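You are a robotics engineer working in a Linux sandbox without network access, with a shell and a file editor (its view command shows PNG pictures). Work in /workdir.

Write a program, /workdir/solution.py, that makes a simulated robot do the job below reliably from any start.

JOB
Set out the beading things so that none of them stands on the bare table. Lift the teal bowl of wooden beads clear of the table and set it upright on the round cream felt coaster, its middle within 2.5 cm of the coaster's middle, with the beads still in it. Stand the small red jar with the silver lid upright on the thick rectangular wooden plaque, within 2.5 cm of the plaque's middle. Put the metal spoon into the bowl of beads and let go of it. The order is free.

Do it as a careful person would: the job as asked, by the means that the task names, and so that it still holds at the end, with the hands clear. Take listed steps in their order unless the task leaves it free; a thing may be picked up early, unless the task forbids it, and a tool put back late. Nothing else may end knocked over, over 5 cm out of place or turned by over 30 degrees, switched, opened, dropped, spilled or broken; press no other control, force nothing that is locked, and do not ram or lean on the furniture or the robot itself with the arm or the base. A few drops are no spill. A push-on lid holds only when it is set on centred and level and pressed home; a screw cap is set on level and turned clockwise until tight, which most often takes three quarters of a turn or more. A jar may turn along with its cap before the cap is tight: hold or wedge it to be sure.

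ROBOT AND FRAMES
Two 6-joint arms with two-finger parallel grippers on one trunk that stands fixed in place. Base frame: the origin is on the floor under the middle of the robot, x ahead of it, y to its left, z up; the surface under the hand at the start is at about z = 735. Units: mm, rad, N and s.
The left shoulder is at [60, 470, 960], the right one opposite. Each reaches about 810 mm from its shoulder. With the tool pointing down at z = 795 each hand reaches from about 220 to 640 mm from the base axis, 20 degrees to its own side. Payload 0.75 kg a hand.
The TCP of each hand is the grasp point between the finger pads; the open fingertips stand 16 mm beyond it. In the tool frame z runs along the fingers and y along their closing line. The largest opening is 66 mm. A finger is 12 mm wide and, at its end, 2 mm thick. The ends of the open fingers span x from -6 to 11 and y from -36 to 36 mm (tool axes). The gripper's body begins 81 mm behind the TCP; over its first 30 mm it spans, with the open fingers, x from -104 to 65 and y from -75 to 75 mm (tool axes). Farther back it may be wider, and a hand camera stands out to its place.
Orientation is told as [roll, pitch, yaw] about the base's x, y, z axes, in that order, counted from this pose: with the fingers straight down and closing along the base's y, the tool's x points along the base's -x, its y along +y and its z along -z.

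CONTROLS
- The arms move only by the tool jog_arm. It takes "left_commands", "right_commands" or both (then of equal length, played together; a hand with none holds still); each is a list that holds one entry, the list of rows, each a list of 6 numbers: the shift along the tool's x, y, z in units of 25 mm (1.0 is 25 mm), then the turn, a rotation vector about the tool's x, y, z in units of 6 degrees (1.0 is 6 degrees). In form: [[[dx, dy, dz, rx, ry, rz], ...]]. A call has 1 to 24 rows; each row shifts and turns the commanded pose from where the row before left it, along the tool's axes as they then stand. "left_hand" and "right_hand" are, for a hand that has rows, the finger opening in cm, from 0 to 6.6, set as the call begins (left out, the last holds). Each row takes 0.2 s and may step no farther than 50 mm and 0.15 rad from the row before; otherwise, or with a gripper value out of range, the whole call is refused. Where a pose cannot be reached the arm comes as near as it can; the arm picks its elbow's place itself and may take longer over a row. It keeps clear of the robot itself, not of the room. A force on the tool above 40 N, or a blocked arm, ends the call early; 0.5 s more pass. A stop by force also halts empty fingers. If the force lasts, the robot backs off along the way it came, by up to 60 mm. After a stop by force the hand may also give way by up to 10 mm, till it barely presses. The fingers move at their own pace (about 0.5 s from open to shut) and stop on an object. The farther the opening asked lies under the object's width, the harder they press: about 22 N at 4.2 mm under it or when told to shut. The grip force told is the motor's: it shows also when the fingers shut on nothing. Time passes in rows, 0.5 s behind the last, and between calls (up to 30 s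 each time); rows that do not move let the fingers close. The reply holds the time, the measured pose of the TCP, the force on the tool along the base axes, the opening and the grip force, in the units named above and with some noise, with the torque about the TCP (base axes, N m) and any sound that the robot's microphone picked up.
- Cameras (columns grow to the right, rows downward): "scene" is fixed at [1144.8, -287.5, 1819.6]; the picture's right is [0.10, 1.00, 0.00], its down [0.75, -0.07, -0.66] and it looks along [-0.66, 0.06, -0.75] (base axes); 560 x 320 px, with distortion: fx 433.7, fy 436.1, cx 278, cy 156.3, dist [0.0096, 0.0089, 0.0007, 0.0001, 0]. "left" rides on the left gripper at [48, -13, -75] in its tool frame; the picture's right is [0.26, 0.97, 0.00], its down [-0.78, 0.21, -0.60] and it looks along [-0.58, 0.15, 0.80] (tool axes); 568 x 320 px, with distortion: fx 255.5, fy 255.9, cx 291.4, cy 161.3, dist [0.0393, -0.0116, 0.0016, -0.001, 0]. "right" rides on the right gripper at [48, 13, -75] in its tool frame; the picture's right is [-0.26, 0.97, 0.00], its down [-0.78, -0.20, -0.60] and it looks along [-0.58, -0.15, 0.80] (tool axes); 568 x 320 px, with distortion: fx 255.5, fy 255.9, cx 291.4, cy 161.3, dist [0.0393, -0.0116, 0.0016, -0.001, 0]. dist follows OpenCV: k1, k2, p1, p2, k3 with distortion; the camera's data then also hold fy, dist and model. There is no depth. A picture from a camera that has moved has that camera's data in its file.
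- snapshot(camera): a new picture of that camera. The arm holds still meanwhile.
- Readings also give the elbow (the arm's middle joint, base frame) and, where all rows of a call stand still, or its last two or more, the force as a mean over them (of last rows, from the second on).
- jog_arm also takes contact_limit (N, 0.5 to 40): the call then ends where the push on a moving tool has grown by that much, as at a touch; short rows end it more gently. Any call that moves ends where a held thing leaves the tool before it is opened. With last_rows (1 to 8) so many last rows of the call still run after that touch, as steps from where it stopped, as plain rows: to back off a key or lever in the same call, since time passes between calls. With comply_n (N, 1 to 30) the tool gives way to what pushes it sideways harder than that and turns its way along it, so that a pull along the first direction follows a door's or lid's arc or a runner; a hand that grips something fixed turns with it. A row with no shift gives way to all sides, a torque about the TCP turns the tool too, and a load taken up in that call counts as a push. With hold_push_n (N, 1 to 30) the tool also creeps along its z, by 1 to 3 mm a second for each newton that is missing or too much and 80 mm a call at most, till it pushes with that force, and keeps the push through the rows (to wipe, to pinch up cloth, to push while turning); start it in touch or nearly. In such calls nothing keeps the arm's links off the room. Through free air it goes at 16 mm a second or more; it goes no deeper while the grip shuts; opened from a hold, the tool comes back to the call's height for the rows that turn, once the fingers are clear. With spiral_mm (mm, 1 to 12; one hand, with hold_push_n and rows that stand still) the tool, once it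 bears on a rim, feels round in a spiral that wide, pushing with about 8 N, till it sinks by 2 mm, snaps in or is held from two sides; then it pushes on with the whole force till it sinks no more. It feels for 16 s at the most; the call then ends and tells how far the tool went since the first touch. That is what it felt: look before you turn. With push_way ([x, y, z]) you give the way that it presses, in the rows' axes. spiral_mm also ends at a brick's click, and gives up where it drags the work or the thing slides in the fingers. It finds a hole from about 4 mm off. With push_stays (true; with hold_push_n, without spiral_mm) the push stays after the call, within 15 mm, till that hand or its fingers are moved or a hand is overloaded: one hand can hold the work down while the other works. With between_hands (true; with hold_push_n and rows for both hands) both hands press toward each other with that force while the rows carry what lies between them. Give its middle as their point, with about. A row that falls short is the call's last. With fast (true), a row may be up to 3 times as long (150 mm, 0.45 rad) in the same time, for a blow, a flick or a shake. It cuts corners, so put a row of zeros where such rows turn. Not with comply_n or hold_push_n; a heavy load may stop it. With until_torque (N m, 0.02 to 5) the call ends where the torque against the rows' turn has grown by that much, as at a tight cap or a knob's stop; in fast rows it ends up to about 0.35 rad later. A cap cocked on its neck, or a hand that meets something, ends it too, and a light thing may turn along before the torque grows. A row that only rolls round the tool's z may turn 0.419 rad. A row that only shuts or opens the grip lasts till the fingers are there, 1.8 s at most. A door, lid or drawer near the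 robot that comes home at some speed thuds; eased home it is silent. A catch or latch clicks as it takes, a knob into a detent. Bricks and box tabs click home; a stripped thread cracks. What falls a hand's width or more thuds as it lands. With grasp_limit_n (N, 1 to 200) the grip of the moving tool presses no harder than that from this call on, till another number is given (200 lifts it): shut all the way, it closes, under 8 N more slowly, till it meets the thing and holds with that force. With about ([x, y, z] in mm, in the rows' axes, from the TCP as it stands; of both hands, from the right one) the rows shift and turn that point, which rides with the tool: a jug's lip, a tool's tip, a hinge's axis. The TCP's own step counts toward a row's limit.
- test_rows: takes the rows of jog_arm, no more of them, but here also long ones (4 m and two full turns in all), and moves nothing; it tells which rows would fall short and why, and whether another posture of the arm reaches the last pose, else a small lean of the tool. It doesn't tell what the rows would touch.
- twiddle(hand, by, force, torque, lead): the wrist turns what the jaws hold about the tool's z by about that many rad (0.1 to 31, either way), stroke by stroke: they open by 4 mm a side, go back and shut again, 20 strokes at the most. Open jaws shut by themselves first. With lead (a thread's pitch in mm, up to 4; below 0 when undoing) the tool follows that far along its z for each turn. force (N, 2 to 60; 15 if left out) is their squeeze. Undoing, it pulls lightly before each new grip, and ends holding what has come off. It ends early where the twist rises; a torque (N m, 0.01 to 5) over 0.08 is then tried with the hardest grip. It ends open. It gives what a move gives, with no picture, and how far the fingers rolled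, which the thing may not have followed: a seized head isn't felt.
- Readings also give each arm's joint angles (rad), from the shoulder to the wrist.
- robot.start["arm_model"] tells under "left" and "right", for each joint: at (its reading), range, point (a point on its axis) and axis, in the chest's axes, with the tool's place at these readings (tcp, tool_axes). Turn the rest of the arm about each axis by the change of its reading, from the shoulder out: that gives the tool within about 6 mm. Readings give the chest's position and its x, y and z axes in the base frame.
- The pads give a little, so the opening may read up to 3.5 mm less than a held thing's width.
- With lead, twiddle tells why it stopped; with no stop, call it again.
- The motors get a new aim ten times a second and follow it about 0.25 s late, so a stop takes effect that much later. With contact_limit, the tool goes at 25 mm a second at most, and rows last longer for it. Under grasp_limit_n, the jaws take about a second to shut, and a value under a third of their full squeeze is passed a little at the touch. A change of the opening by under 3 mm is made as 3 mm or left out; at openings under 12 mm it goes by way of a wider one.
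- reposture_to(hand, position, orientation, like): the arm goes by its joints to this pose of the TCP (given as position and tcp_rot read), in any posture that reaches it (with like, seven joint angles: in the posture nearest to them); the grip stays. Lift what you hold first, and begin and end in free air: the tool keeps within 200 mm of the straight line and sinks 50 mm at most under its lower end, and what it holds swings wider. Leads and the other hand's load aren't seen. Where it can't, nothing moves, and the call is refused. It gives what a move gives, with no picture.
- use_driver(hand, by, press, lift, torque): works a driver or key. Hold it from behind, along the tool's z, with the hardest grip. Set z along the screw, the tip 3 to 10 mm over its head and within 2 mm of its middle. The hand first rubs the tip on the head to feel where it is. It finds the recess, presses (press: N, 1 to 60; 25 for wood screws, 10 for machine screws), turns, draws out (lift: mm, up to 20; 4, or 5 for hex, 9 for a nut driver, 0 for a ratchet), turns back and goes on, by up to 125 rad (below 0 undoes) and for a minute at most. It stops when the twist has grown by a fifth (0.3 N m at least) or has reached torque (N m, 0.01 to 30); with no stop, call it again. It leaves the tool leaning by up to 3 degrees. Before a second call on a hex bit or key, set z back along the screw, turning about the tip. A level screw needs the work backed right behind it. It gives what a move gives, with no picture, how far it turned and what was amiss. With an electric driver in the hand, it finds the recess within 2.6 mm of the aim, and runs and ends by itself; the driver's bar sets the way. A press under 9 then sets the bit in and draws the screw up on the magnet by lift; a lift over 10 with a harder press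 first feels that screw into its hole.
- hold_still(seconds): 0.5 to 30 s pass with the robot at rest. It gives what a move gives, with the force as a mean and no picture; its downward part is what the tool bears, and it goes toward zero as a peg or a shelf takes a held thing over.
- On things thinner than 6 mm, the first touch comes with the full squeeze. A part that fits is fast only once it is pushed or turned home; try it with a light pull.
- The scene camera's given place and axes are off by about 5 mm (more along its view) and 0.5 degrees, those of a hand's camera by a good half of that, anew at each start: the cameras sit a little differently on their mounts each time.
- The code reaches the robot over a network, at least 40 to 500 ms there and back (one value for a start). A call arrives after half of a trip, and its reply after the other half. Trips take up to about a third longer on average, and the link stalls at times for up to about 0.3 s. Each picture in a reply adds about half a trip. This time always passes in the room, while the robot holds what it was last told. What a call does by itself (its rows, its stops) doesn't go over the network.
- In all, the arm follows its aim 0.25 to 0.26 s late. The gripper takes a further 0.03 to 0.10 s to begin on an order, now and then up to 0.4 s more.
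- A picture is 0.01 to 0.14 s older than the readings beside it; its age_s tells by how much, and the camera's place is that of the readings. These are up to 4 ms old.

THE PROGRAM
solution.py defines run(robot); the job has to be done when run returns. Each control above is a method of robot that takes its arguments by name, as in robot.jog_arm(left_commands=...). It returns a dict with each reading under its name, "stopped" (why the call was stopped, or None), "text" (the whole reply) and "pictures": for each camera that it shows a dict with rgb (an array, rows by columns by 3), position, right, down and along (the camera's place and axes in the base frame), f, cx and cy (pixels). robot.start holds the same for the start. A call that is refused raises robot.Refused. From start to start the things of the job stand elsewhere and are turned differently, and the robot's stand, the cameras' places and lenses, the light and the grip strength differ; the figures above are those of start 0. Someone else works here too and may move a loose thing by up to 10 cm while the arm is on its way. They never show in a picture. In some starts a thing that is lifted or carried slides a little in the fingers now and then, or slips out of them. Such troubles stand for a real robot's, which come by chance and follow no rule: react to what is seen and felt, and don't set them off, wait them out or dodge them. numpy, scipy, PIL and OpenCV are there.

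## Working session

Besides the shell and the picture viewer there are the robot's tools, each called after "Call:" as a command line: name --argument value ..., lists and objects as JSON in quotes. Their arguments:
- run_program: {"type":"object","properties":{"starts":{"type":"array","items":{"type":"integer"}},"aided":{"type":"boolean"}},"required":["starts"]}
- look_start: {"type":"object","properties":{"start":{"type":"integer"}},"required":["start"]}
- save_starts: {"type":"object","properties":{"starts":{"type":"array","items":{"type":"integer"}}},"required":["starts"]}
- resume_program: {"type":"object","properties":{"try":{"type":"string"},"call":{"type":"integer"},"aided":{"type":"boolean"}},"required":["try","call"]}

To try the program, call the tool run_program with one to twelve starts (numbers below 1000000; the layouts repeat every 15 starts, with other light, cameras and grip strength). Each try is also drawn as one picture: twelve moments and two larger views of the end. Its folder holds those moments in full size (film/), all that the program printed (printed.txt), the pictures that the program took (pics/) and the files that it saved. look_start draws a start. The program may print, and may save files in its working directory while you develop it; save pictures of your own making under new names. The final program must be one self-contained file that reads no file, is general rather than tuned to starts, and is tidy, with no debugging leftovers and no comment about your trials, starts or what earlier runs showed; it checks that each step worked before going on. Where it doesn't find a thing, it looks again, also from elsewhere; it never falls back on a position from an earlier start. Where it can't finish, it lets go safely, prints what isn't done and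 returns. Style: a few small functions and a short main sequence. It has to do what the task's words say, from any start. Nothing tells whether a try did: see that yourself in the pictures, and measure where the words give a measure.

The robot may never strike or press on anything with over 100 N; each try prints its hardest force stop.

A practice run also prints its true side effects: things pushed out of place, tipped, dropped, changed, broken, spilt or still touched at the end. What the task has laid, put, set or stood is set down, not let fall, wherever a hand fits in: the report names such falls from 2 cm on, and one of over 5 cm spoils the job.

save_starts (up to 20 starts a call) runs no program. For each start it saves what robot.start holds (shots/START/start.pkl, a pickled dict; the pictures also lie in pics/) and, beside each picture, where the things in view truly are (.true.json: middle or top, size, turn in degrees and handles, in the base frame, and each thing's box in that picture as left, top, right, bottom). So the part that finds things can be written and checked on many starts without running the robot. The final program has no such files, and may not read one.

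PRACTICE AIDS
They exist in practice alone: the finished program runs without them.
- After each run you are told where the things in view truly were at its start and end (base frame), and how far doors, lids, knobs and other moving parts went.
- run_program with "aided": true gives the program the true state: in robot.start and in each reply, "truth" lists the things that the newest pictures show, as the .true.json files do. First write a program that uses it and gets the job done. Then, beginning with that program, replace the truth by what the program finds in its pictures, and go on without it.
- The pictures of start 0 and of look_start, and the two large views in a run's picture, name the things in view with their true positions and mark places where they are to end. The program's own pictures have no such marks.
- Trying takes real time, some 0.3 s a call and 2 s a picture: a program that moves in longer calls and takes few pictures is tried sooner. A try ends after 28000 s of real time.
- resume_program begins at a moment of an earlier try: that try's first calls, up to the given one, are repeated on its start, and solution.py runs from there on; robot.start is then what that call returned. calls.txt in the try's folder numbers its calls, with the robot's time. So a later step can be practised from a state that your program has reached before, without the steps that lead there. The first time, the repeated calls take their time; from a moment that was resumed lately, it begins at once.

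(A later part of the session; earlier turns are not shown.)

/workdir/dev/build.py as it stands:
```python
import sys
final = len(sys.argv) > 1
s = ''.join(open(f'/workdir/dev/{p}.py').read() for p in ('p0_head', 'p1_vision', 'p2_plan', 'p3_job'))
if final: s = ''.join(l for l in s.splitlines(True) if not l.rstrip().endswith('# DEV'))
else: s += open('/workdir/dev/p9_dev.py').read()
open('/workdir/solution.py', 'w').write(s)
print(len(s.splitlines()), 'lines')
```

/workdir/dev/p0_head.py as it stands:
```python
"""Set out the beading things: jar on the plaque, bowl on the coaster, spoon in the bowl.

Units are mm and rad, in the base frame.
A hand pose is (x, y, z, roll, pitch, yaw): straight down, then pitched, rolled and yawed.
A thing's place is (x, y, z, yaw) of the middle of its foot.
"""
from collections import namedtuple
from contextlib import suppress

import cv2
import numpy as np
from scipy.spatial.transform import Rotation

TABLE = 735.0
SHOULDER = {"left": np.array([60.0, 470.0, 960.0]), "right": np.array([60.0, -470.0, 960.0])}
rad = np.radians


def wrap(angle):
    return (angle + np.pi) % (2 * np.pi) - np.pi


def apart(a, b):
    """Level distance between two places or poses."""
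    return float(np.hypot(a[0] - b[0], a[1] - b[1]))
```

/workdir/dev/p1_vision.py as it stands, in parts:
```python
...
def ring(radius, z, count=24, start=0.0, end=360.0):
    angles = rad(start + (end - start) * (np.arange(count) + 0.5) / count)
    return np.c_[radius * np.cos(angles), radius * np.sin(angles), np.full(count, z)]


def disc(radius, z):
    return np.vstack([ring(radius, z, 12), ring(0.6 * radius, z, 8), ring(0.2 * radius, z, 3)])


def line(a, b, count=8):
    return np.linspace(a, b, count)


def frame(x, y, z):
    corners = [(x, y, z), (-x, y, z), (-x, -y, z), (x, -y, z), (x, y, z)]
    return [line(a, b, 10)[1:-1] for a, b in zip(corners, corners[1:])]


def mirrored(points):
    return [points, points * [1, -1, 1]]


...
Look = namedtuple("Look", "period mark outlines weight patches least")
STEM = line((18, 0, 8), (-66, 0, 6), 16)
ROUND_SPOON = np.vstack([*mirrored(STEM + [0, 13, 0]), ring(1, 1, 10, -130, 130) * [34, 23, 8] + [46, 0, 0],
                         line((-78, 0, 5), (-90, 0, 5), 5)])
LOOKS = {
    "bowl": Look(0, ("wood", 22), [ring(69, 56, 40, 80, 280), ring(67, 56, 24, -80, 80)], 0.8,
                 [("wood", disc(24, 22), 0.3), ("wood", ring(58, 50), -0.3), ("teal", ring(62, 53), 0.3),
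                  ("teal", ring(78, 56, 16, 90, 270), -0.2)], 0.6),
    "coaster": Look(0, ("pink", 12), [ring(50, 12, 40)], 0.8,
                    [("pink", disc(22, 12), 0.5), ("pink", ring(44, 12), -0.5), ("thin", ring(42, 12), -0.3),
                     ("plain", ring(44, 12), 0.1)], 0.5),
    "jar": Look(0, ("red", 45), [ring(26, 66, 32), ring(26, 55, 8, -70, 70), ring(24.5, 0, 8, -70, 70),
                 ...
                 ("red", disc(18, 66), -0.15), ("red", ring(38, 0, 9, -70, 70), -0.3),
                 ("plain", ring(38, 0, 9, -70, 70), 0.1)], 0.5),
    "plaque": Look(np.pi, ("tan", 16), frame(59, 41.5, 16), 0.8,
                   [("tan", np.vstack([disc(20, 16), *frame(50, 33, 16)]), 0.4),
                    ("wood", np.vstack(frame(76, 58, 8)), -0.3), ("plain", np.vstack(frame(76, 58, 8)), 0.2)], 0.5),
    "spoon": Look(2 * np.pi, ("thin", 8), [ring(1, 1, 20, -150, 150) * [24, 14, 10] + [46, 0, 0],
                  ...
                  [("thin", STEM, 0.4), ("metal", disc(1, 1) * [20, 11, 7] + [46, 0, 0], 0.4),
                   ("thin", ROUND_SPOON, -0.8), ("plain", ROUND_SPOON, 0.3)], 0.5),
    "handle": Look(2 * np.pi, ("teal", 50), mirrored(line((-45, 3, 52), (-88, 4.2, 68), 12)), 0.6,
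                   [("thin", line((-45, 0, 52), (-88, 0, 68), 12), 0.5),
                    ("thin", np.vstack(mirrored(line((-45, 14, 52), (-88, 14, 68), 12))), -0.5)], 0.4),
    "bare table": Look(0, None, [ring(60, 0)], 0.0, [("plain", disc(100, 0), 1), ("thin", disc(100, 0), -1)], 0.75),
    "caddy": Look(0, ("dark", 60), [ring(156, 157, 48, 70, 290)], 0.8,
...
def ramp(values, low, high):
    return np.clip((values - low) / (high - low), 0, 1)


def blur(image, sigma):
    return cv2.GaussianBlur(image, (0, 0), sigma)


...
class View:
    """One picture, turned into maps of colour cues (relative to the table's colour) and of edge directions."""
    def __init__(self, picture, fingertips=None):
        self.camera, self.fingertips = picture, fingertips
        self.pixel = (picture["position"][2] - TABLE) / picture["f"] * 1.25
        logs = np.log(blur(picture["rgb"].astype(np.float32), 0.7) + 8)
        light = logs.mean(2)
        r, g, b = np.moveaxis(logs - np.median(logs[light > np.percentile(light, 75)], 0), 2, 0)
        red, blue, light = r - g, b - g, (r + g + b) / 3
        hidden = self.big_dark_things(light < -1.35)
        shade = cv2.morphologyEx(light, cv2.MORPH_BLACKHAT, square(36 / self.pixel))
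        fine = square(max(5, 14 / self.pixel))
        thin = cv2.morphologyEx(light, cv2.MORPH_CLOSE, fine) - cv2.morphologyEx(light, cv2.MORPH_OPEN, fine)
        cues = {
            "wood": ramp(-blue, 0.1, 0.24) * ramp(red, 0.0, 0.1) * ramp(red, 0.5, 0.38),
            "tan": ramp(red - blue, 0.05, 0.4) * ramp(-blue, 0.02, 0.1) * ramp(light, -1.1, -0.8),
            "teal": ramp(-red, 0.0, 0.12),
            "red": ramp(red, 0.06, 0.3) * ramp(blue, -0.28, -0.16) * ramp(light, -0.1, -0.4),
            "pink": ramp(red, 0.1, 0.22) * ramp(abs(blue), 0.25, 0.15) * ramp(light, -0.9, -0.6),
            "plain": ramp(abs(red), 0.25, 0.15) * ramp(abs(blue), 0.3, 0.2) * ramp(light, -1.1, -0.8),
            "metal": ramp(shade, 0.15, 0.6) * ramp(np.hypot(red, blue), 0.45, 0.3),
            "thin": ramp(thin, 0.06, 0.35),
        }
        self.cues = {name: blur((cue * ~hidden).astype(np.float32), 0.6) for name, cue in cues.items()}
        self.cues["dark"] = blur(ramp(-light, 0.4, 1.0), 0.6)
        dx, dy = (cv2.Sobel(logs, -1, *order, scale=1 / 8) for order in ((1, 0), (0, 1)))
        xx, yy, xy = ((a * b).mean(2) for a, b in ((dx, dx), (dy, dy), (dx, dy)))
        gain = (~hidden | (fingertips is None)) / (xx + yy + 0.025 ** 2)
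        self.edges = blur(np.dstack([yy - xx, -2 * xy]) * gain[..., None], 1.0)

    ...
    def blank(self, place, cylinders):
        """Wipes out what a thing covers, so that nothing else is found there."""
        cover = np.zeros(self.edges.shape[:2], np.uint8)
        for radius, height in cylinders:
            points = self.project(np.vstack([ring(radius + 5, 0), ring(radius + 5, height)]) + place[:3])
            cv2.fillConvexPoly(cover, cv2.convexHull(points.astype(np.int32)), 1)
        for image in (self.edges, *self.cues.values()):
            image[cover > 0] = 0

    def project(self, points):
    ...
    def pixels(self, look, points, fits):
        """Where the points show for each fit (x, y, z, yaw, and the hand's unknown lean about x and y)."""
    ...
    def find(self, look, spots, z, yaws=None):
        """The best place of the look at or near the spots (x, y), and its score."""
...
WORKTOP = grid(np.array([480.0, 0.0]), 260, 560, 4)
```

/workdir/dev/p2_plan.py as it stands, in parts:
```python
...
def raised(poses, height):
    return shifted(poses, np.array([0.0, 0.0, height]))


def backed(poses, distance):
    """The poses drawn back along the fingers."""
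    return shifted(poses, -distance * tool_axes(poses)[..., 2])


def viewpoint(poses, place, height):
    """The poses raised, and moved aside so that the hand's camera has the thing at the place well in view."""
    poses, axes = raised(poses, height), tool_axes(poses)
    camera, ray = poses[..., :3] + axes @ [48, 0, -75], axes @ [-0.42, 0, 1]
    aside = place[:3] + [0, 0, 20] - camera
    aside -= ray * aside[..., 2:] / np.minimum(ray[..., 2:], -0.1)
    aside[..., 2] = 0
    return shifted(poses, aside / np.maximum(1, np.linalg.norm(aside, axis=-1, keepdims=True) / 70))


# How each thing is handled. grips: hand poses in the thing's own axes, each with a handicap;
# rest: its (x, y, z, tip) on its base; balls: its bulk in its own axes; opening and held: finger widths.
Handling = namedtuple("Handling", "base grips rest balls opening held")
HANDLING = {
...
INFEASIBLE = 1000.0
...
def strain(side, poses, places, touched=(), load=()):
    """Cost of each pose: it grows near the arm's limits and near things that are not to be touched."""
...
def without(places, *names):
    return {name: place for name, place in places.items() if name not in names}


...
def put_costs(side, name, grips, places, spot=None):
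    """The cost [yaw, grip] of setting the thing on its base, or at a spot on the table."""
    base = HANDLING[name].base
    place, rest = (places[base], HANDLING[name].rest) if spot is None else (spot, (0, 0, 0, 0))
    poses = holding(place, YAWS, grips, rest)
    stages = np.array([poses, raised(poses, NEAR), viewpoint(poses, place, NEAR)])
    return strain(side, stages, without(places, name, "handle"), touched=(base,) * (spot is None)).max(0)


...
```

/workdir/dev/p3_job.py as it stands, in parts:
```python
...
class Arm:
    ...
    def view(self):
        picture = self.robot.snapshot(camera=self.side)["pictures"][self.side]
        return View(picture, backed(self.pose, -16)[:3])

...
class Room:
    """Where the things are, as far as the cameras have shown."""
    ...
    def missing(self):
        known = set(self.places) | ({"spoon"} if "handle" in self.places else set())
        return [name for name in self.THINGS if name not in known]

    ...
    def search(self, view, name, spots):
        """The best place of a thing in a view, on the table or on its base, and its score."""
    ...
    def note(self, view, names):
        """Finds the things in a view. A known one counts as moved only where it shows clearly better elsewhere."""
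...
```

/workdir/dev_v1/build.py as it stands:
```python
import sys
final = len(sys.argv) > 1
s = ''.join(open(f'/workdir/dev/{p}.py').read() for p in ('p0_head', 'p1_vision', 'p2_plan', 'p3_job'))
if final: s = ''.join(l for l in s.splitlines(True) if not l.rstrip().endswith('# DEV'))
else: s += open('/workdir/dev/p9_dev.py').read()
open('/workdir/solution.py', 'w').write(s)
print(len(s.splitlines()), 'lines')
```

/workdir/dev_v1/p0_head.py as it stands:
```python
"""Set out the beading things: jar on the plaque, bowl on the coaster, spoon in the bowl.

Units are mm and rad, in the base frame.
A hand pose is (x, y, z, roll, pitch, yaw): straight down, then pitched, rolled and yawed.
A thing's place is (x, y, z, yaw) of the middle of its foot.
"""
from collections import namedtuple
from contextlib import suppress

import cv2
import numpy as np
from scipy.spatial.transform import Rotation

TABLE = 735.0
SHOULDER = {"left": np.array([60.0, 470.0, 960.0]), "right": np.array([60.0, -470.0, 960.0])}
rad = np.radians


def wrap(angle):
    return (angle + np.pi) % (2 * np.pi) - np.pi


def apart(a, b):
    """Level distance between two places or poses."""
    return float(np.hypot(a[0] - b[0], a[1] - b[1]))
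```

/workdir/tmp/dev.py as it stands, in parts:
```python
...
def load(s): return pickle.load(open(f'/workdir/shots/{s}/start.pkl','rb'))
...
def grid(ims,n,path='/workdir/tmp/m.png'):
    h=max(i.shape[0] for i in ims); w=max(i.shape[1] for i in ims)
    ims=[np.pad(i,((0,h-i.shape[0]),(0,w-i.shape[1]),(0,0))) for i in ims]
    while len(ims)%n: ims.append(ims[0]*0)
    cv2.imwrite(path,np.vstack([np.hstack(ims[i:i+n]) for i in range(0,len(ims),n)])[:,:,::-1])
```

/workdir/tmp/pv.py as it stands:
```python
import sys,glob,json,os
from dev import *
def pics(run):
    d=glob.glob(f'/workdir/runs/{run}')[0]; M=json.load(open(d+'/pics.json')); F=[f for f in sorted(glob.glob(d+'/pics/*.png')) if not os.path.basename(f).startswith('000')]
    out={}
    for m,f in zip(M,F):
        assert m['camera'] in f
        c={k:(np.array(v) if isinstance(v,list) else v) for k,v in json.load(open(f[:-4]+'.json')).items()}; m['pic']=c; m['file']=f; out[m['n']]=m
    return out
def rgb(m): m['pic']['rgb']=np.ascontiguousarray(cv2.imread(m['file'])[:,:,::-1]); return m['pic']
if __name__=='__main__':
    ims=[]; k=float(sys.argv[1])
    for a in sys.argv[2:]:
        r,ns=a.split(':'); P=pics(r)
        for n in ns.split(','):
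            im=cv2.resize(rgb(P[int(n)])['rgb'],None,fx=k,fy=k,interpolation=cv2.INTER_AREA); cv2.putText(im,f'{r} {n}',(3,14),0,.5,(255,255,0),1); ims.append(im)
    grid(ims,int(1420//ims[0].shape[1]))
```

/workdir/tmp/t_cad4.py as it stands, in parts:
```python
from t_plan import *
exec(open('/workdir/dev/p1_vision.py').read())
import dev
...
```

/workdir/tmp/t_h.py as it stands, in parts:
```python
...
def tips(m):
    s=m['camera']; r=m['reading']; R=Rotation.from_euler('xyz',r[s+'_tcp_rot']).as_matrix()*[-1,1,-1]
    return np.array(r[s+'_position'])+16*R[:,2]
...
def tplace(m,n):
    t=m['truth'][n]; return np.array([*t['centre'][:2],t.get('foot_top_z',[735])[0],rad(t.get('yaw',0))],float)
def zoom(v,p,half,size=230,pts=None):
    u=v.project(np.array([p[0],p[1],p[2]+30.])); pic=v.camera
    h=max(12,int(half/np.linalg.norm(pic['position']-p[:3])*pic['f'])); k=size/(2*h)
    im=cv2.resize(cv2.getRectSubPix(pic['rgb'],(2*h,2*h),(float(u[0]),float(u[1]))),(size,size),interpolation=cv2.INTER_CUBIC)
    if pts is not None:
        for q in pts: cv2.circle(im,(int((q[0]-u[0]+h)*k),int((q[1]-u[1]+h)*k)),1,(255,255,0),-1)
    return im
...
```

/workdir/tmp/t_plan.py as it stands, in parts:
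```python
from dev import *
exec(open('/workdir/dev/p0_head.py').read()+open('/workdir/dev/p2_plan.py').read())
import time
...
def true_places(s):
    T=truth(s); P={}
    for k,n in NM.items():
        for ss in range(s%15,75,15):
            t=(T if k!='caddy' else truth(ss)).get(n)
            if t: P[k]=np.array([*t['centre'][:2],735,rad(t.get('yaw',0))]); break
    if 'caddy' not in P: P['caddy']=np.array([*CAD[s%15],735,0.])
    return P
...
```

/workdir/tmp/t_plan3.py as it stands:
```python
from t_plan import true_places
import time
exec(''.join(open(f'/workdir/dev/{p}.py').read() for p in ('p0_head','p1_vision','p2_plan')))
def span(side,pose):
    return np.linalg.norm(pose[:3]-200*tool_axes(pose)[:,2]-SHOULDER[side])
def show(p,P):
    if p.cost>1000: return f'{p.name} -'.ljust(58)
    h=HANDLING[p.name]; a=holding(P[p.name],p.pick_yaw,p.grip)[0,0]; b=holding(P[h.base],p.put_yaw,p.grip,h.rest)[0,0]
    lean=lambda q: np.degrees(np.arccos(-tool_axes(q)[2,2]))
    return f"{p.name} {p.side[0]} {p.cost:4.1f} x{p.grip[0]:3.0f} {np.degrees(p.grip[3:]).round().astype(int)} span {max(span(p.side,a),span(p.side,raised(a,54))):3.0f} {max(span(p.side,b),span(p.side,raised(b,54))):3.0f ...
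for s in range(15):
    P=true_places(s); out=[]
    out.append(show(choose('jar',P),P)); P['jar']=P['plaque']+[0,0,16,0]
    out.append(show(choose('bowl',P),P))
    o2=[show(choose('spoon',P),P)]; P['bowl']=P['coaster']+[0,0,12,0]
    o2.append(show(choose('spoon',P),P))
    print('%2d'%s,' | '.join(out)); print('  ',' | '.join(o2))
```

View /workdir/tmp/m.png

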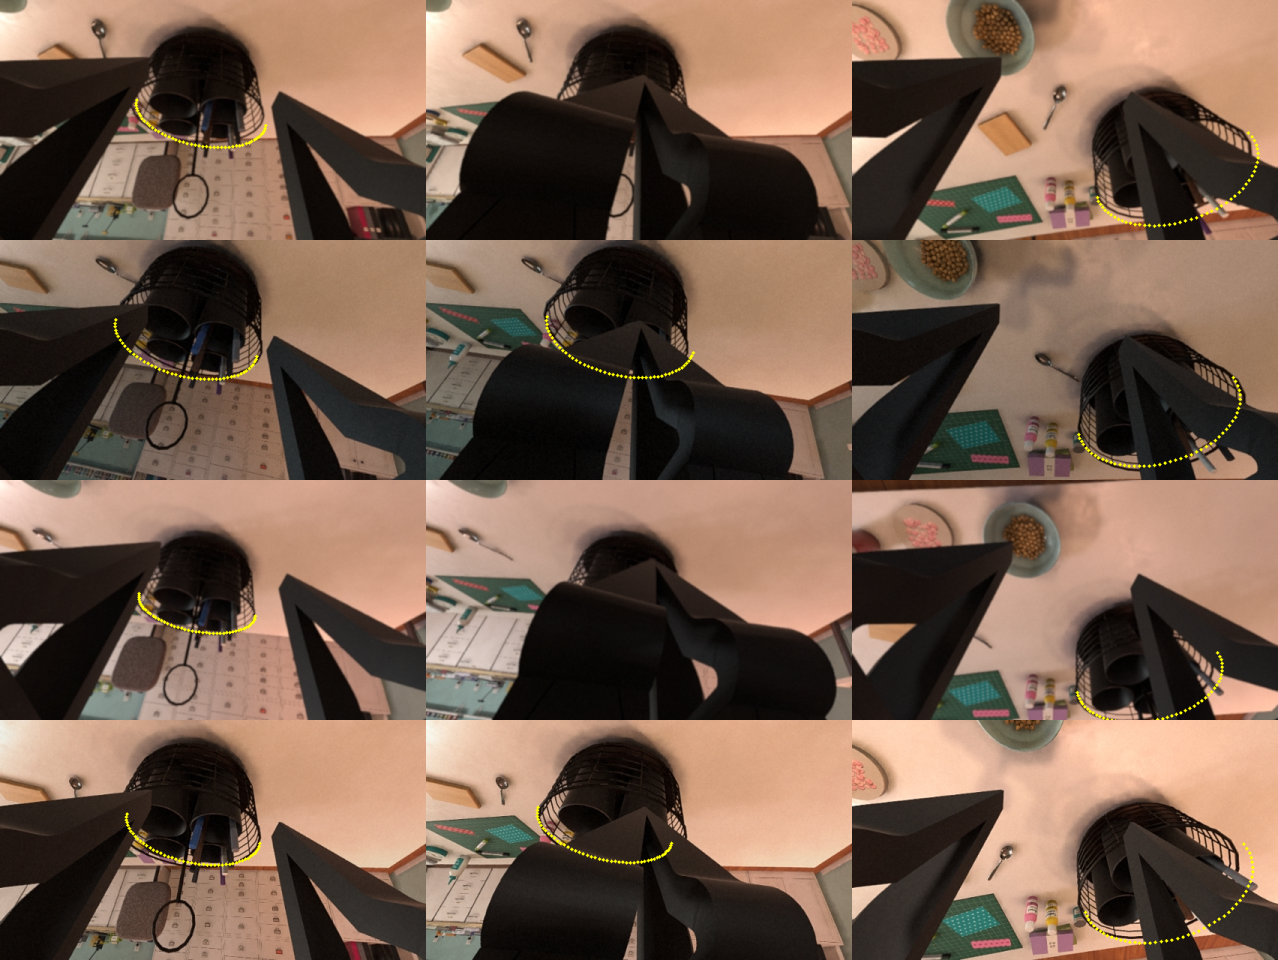

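```bash
cd /workdir; python - <<'E'
p='/workdir/dev/p2_plan.py'; s=open(p).read()
old=s[s.index("def viewpoint("):s.index("# How each thing is handled")]
s=s.replace(old,'''def viewpoint(poses, place, height):
    """The poses raised, and turned about the wrist so that the hand's camera has the thing at the place in view."""
    wrist = backed(raised(poses, height), 200)
    x, y, z = np.moveaxis(place[:3] + [0, 0, 20] - wrist[..., :3], -1, 0)
    cos, sin = np.cos(poses[..., 5]), np.sin(poses[..., 5])
    wrist[..., 3] = np.arctan2(y * cos - x * sin, -z)
    wrist[..., 4] = rad(7) - np.arctan2(x * cos + y * sin, np.hypot(y * cos - x * sin, z))
    aimed = backed(wrist, -200)
    aimed[..., 2] = poses[..., 2] + height
    return aimed


''')
s=s.replace('''    return strain(side, stages, without(places, name, "handle"), touched=(base,) * (spot is None)).max(0)
''','''    costs = strain(side, stages, without(places, name, "handle"), touched=(base,) * (spot is None)).max(0)
    if base == "bowl" and spot is None:  # fingers that lean far would meet its rim
        costs += INFEASIBLE * (np.hypot(1.4 * poses[..., 3], poses[..., 4]) > rad(43))
    return costs
''')
open(p,'w').write(s)
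E
python dev/build.py; cat > tmp/t_note.py <<'E'
from t_plan import true_places
from dev import load
import cv2
exec(''.join(open(f'/workdir/dev/{p}.py').read() for p in ('p0_head','p1_vision','p2_plan','p3_job')))
log=lambda *a:None
from multiprocessing import Pool
class R: pass
def one(s):
    r=R(); r.start=load(s); room=Room(r); P=true_places(s); v=View(r.start['pictures']['scene'])
    room.note(v,['caddy'])
    if 'caddy' not in room.places: room.places['caddy']=P['caddy']
    room.note(v,room.missing()); out={}
    for n in Room.THINGS[1:]:
        far=WORKTOP[np.hypot(*(WORKTOP-P[n][:2]).T)>(60 if n!='spoon' else 100)]
        f2,s2=room.search(v,n,far)
        out[n]=(*(room.places[n]-P[n])[:2],room.scores[n],s2,*(f2[:2] if f2 is not None else (0,0))) if n in room.places else (0,0,0,s2,0,0)
    return out
if __name__=='__main__':
    S=list(range(75)); cv2.setNumThreads(1); Rs=Pool(2).map(one,S)
    for n in Room.THINGS[1:]:
        A=np.array([r[n] for r in Rs]); e=np.hypot(A[:,0],A[:,1])
        print(n,'err',np.sort(e)[-5:].round(),'low',[(S[i],round(float(A[i,2]),2)) for i in np.argsort(A[:,2])[:6]],'med',np.median(A[:,2]).round(2))
        print('   false',[(S[i],round(float(A[i,3]),2),A[i,4:].round().astype(int).tolist()) for i in np.argsort(-A[:,3])[:6]],'bad',[S[i] for i in np.where(e>30)[0]])
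E
cd tmp; time python t_note.py; python t_plan3.py
```

```text
851 lines
plaque err [17. 17. 18. 18. 23.] low [(26, 0.9), (4, 1.12), (69, 1.13), (60, 1.14), (44, 1.14), (58, 1.14)] med 1.2
   false [(40, 1.11, [587, -145]), (2, 1.04, [556, -288]), (50, 0.94, [509, -290]), (21, 0.9, [574, -86]), (68, 0.79, [507, -120]), (31, 0.79, [538, -309])] bad []
jar err [20. 21. 21. 22. 28.] low [(58, 0.0), (60, 0.55), (28, 0.62), (70, 0.64), (11, 0.65), (30, 0.65)] med 0.96
   false [(14, 0.56, [750, -521]), (3, 0.51, [223, 201]), (32, 0.49, [738, -448]), (73, 0.49, [745, -303]), (24, 0.49, [227, 353]), (50, 0.46, [725, -443])] bad []
bowl err [20. 21. 22. 24. 31.] low [(67, 0.0), (12, 0.61), (58, 0.73), (8, 0.79), (34, 0.88), (52, 0.89)] med 1.08
   false [(42, 1.13, [359, 41]), (37, 1.07, [402, 82]), (20, 1.03, [301, -44]), (0, 1.0, [299, -43]), (27, 1.0, [362, 41]), (21, 1.0, [425, 128])] bad [68]
coaster err [20. 21. 21. 21. 30.] low [(4, 0.67), (58, 0.79), (55, 0.82), (28, 0.82), (66, 0.82), (13, 0.83)] med 0.92
   false [(55, 0.62, [413, -237]), (47, 0.58, [384, -336]), (38, 0.55, [386, -287]), (5, 0.51, [265, -412]), (53, 0.51, [396, -286]), (51, 0.5, [521, -234])] bad [68]
spoon err [146. 246. 263. 419. 678.] low [(25, 0.74), (8, 0.79), (26, 0.81), (69, 0.81), (71, 0.87), (12, 0.87)] med 1.21
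   false [(49, 1.04, [430, 202]), (50, 1.02, [337, -374]), (22, 0.97, [440, 89]), (66, 0.94, [427, 111]), (33, 0.94, [394, 87]), (63, 0.93, [373, 60])] bad [8, 12, 25, 26, 49, 69, 71]
 0 jar r  1.3 x  4 [  0 -15   0] span 365 545 lean 15 15      | bowl r  0.7 x  0 [16  0  0] span 397 399 lean 16 16       
   spoon r  3.6 x-18 [  0   0 180] span 528 474 lean  0 22    | spoon r  2.1 x-21 [ -8   9 180] span 538 436 lean 12 15   
 1 jar r  1.3 x  4 [  0 -15   0] span 335 479 lean 15 15      | bowl r  0.5 x  0 [16  0  0] span 503 356 lean 16 16       
   spoon r  3.9 x-25 [  8 -27   0] span 554 496 lean 28  9    | spoon r  4.1 x-25 [  8 -27   0] span 554 351 lean 28  9   
 2 jar r  1.2 x  4 [  0 -15   0] span 355 525 lean 15 15      | bowl r  0.5 x  0 [16  0  0] span 496 333 lean 16 16       
   spoon r  7.0 x-25 [-16 -27   0] span 561 518 lean 31 15    | spoon r  7.2 x-25 [-16 -27   0] span 561 300 lean 31 15   
 3 jar r  5.7 x 11 [  0 -45   0] span 408 556 lean 45 45      | bowl r  0.5 x  0 [16  0  0] span 515 399 lean 16 16       
   spoon l  6.1 x  9 [  8  -9 180] span 558 415 lean 12 32    | spoon l 16.8 x 11 [  8 -18 180] span 525 582 lean 20 41   
 4 jar r  1.4 x  4 [  0 -15   0] span 340 548 lean 15 15      | bowl r  0.4 x  0 [16  0  0] span 468 316 lean 16 16       
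   spoon -                                                    | spoon -                                                   
 5 jar r  1.7 x  4 [  0 -15   0] span 250 502 lean 15 15      | bowl r  0.4 x  0 [16  0  0] span 470 314 lean 16 16       
   spoon -                                                    | spoon -                                                   
 6 jar r  3.6 x  9 [  0 -38   0] span 526 549 lean 38 38      | bowl l  0.6 x  0 [16  0  0] span 403 515 lean 16 16       
   spoon l 17.9 x  3 [  8   9 180] span 584 447 lean 12 15    | spoon l  7.5 x-35 [ 24  18 180] span 548 544 lean 30 23   
 7 jar r  1.3 x  6 [  0 -22   0] span 353 518 lean 23 23      | bowl l  0.6 x  0 [16  0  0] span 430 535 lean 16 16       
   spoon -                                                    | spoon -                                                   
 8 jar r  1.3 x  4 [  0 -15   0] span 377 540 lean 15 15      | bowl r  0.5 x  0 [16  0  0] span 512 407 lean 16 16       
   spoon l  7.9 x 11 [ 0 18  0] span 546 507 lean 18 40       | spoon l  7.8 x 11 [ 0 18  0] span 546 531 lean 18 40      
 9 jar r  1.3 x  6 [  0 -22   0] span 388 542 lean 23 23      | bowl l  2.4 x  0 [-16 -12   0] span 362 567 lean 20 20    
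   spoon l  5.8 x -3 [16  9  0] span 557 376 lean 18 35       | spoon l 12.7 x  9 [16  9  0] span 555 582 lean 18 35      
10 jar r  1.8 x  6 [  0 -22   0] span 366 557 lean 23 23      | bowl r  0.5 x  0 [16  0  0] span 501 334 lean 16 16       
   spoon l  6.2 x  6 [  8   0 180] span 557 463 lean  8 23    | spoon r 18.8 x-37 [ 24  27 180] span 575 425 lean 36 22   
11 jar r  1.1 x  6 [  0 -22   0] span 322 502 lean 23 23      | bowl l  0.8 x  0 [16  0  0] span 392 537 lean 16 16       
   spoon l 12.2 x  6 [ 24   0 180] span 565 396 lean 24 32    | spoon l 12.4 x -6 [ 24   0 180] span 570 555 lean 24 32   
12 jar r  1.7 x  4 [  0 -15   0] span 255 542 lean 15 15      | bowl r  0.5 x  0 [-16   0   0] span 489 426 lean 16 16    
   spoon r  3.9 x-37 [ -8 -27   0] span 545 530 lean 28  9    | spoon r  3.9 x-37 [ -8 -27   0] span 545 321 lean 28  9   
13 jar r  3.4 x  9 [  0 -38   0] span 487 546 lean 38 38      | bowl l  1.1 x  0 [16  0  0] span 354 484 lean 16 16       
   spoon l  2.9 x  9 [0 9 0] span 508 343 lean  9 31          | spoon l  3.6 x  9 [0 9 0] span 508 520 lean  9 31         
14 jar r  2.1 x  6 [  0 -22   0] span 295 552 lean 23 23      | bowl r  0.7 x  0 [16  0  0] span 545 333 lean 16 16       
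   spoon -                                                    | spoon -                                                   
real	3m23.151s
user	6m12.518s
sys	0m2.530s
```

```bash
cd /workdir/tmp; cat > t_note2.py <<'E'
exec(open('t_note.py').read().split('def one')[0])
import dev,sys
def one(s):
    r=R(); r.start=load(s); room=Room(r); P=true_places(s); v=View(r.start['pictures']['scene'])
    room.note(v,['caddy'])
    if 'caddy' not in room.places: room.places['caddy']=P['caddy']
    room.note(v,room.missing()); im=v.camera['rgb'].copy()
    for n,q in room.places.items():
        for o in LOOKS[n].outlines:
            for u in v.pixels(LOOKS[n],o,np.r_[q,0,0][None])[0][::2]: cv2.circle(im,(int(u[0]),int(u[1])),0,(255,255,0),-1)
    for n,q in P.items():
        u=v.project(q[:3]); cv2.circle(im,(int(u[0]),int(u[1])),2,(0,255,0),-1)
    cv2.putText(im,f'{s} '+' '.join(f'{n[:2]}{c:.2f}' for n,c in room.scores.items()),(3,14),0,.5,(255,255,0),1)
    return cv2.resize(im,None,fx=.84,fy=.84,interpolation=cv2.INTER_AREA)
if __name__=='__main__':
    cv2.setNumThreads(1); dev.grid(Pool(2).map(one,[int(a) for a in sys.argv[1:]]),3)
E
python t_note2.py 8 12 25 26 49 69 71 58 67
```

```text
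(no output)
```

View /workdir/tmp/m.png

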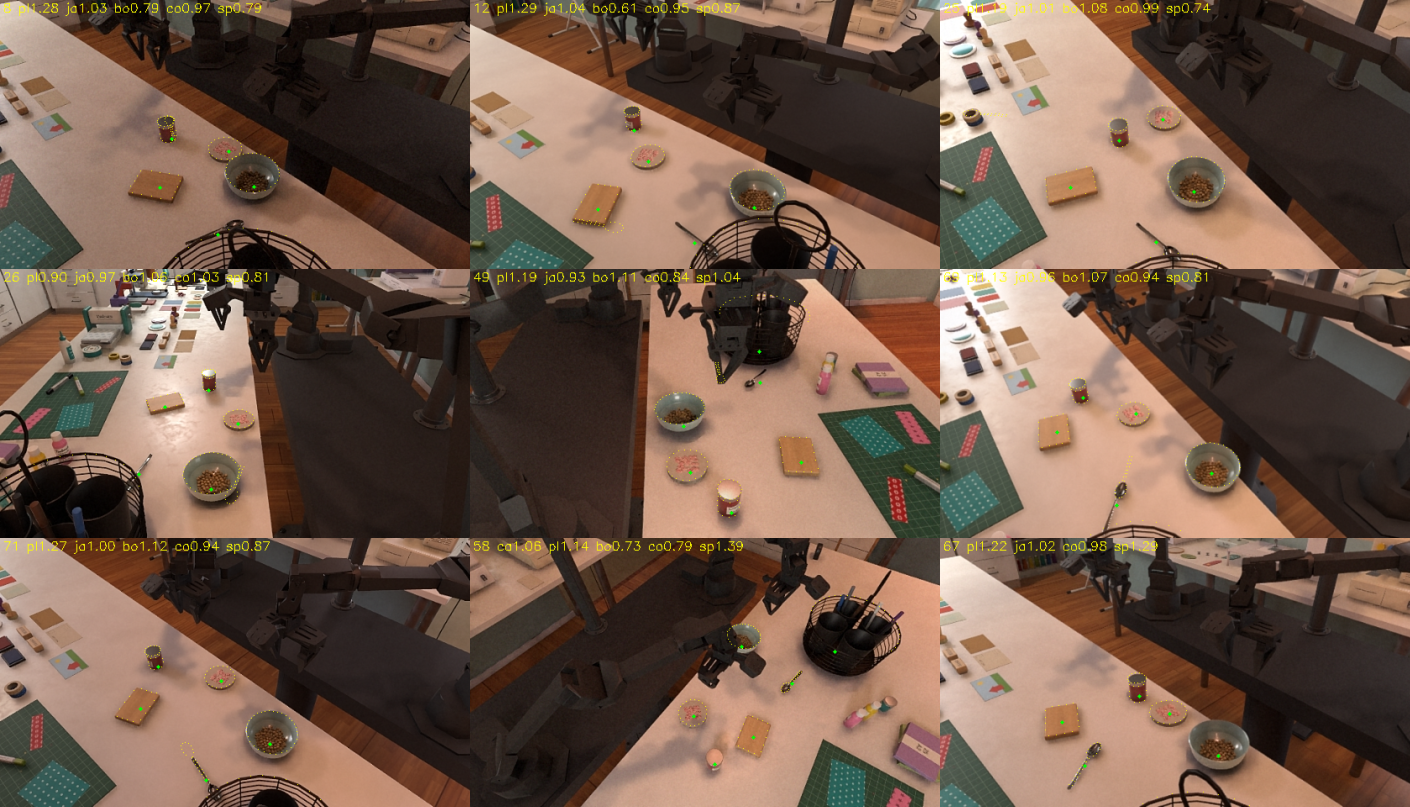

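```bash
cd /workdir/tmp; cat > t_hand.py <<'E'
from t_h import *
import os
from multiprocessing import Pool
if len(sys.argv)>1: exec(open(sys.argv[1]).read())
def items():
    for d in sorted(glob.glob('/workdir/runs/*')):
        r=os.path.basename(d)
        if not os.path.exists(d+'/pics.json') or r.startswith('010'): continue
        for n,m in pics(r).items():
            if m['camera']=='scene' or 'bowl' not in m.get('seen',['bowl']) or 'bowl' not in m['truth']: continue
            b=tplace(m,'bowl'); t=tips(m)
            if apart(t,b)<110 and t[2]<930:
                s=m['truth']['spoon']; yield r,n,(apart(s['centre'],b)<50 and s['centre'][2]>760)
def one(a):
    r,n,full=a; m=pics(r)[n]; v=view(m); b=tplace(m,'bowl')
    b2,_=v.find(LOOKS['bowl'],grid(b,21,21,3),b[2]); b[:2]=b2[:2]
    f,sc=v.find(LOOKS['handle'],grid(b,21,21,3),b[2])
    if f is None: return sc,None,0
    im=zoom(v,b,105,200,np.vstack([v.pixels(LOOKS['handle'],o,np.r_[f,0,0][None])[0] for o in LOOKS['handle'].outlines])[::2])
    cv2.putText(im,f'{r[:3]}/{r[9:]} {n} {sc:.2f}',(3,14),0,.45,(255,255,0),1)
    return sc,im,np.degrees(wrap(f[3]-tplace(m,'spoon')[3]))
if __name__=='__main__':
    cv2.setNumThreads(1); I=list(items()); Rs=Pool(2).map(one,I)
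    pos=sorted([r for r,i in zip(Rs,I) if i[2]],key=lambda r:r[0]); neg=sorted([r for r,i in zip(Rs,I) if not i[2]],key=lambda r:-r[0])
    print('pos',[(round(r[0],2),round(r[2])) for r in pos]); print('neg',len(neg),[round(r[0],2) for r in neg[:12]])
    dev.grid([r[1] for r in pos[:14]+neg[:7] if r[1] is not None],7)
E
time python t_hand.py
```

```text
pos [(0.46, 3), (0.49, 5), (0.57, -1), (0.57, -6), (0.57, -11), (0.58, -5), (0.58, -4), (0.59, -1), (0.59, -4), (0.59, -5), (0.59, -2), (0.6, -5), (0.61, 5), (0.61, -5), (0.67, 0), (0.75, -3), (0.8, 11), (0.81, -2), (0.83, -7), (0.83, 3), (0.95, -1), (0.98, -4)]
neg 63 [0.95, 0.91, 0.8, 0.68, 0.63, 0.57, 0.55, 0.54, 0.53, 0.52, 0.52, 0.52]
real	0m12.257s
user	0m23.062s
sys	0m0.353s
```

View /workdir/tmp/m.png

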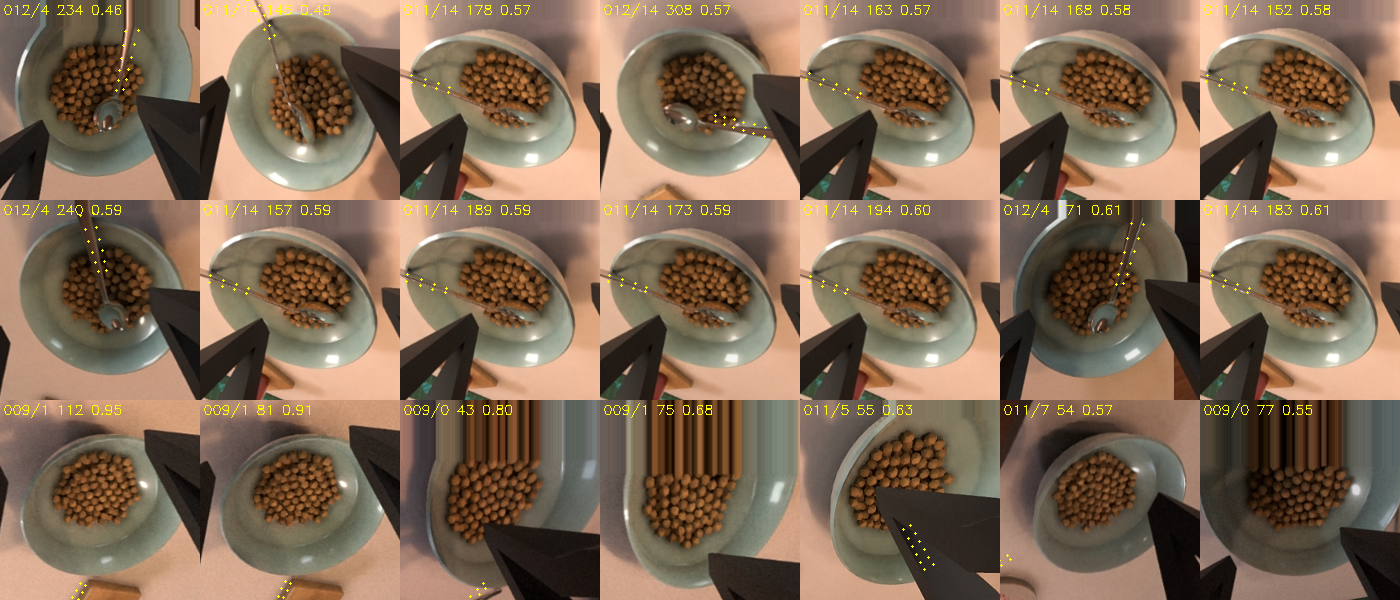

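```bash
cd /workdir/tmp; cat > v1.py <<'E'
HANDLE = line((-42, 0, 50), (-86, 0, 68), 14)
LOOKS["handle"]=Look(2 * np.pi, ("wood", 22), mirrored(HANDLE + [0, 3.5, 0]), 0.5,
   [("thin", HANDLE, 0.3), ("thin", np.vstack(mirrored(HANDLE + [0, 13, 0])), -0.3),
    ("teal", HANDLE[1:7], -0.5), ("teal", np.vstack(mirrored(HANDLE[1:7] + [0, 12, 0])), 0.5), ("teal", ring(60,52),0.3), ("wood", disc(24,22),0.2)], 0.4)
E
python t_hand.py v1.py
```

```text
pos [(0.96, 1), (1.02, -12), (1.03, -13), (1.04, -12), (1.04, -15), (1.04, -11), (1.05, -13), (1.07, -13), (1.07, -13), (1.07, -13), (1.08, -13), (1.09, -9), (1.13, 4), (1.17, -4), (1.24, -5), (1.27, -1), (1.3, -7), (1.37, -2), (1.37, -6), (1.38, 2), (1.43, 9), (1.47, -7)]
neg 63 [1.01, 0.96, 0.87, 0.85, 0.85, 0.85, 0.84, 0.84, 0.84, 0.84, 0.84, 0.83]
```

View /workdir/tmp/m.png

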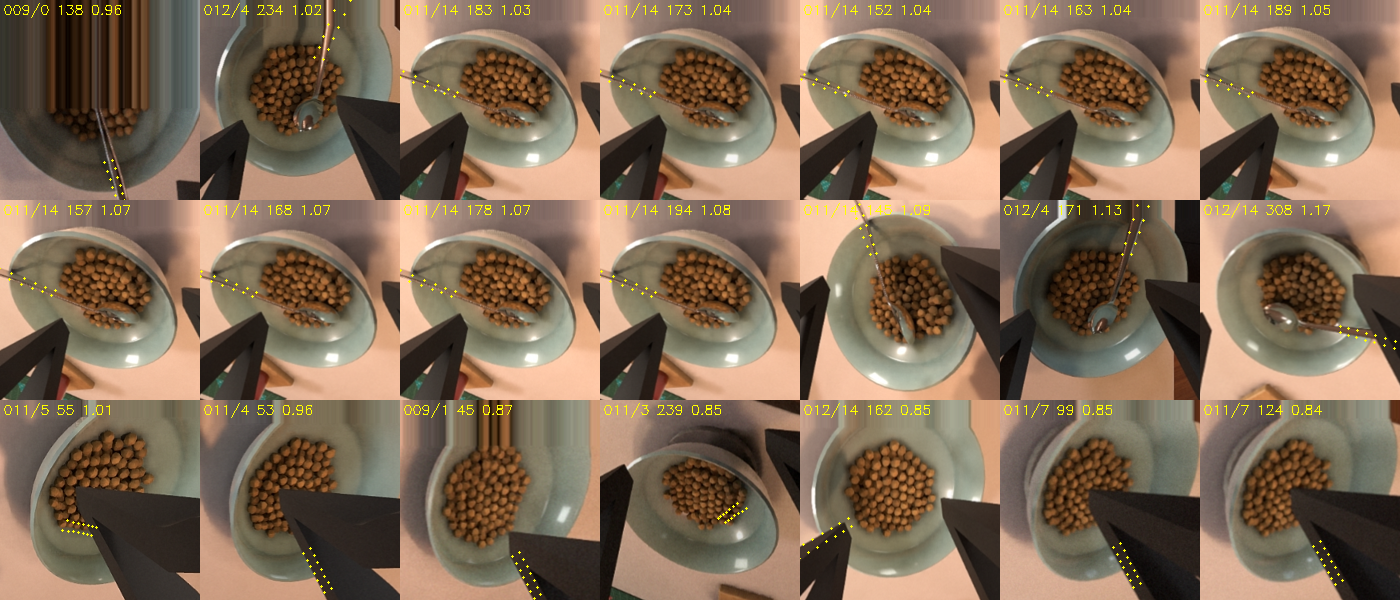

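```bash
cd /workdir; python - <<'E'
p='/workdir/dev/p1_vision.py'; s=open(p).read()
s=s.replace('''        self.cues["dark"] = blur(ramp(-light, 0.4, 1.0), 0.6)
''','''        self.cues.update(dark=blur(ramp(-light, 0.4, 1.0), 0.6), hidden=hidden.astype(np.float32))
''')
old=s[s.index('    "handle": Look('):s.index('    "bare table"')]
s=s.replace(old,'''    "handle": Look(2 * np.pi, ("wood", 22), mirrored(HANDLE + [0, 3.5, 0]), 0.5,
                   [("thin", HANDLE, 0.3), ("thin", np.vstack(mirrored(HANDLE + [0, 13, 0])), -0.3),
                    ("teal", HANDLE[1:7], -0.5), ("teal", np.vstack(mirrored(HANDLE[1:7] + [0, 12, 0])), 0.5),
                    ("hidden", HANDLE[:8], -0.6), ("teal", ring(60, 52), 0.3), ("wood", disc(24, 22), 0.2)], 0.95),
''')
s=s.replace('''ROUND_SPOON =''','''HANDLE = line((-42, 0, 50), (-86, 0, 68), 14)  # the stem of a spoon that lies in the bowl, in the bowl's axes
ROUND_SPOON =''')
s=s.replace('''("teal", ring(78, 56, 16, 90, 270), -0.2)], 0.6)''','''("teal", ring(78, 56, 16, 90, 270), -0.2)], 0.7)''')
s=s.replace('''("plain", ring(44, 12), 0.1)], 0.5)''','''("plain", ring(44, 12), 0.1)], 0.65)''')
s=s.replace('''("plain", ring(38, 0, 9, -70, 70), 0.1)], 0.5)''','''("plain", ring(38, 0, 9, -70, 70), 0.1)], 0.6)''')
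s=s.replace('''("plain", np.vstack(frame(76, 58, 8)), 0.2)], 0.5)''','''("plain", np.vstack(frame(76, 58, 8)), 0.2)], 0.9)''')
s=s.replace('''("plain", ROUND_SPOON, 0.3)], 0.5)''','''("plain", ROUND_SPOON, 0.3), ("hidden", ROUND_SPOON, -0.3)], 1.0)''')
s=s.replace("np.vstack([ring(radius + 5, 0), ring(radius + 5, height)])","np.vstack([ring(0.85 * radius, 0), ring(radius + 5, height)])")
open(p,'w').write(s)
E
cd tmp; python t_hand.py
```

```text
pos [(0.96, 1), (1.02, -12), (1.03, -13), (1.04, -15), (1.04, -11), (1.05, -11), (1.05, -13), (1.07, -13), (1.07, -13), (1.07, -13), (1.08, -12), (1.09, -9), (1.13, 4), (1.16, -4), (1.24, -5), (1.27, -1), (1.3, -7), (1.37, -2), (1.37, -6), (1.38, 2), (1.43, 9), (1.47, -7)]
neg 63 [1.01, 0.96, 0.87, 0.85, 0.84, 0.84, 0.82, 0.82, 0.82, 0.82, 0.82, 0.81]
```

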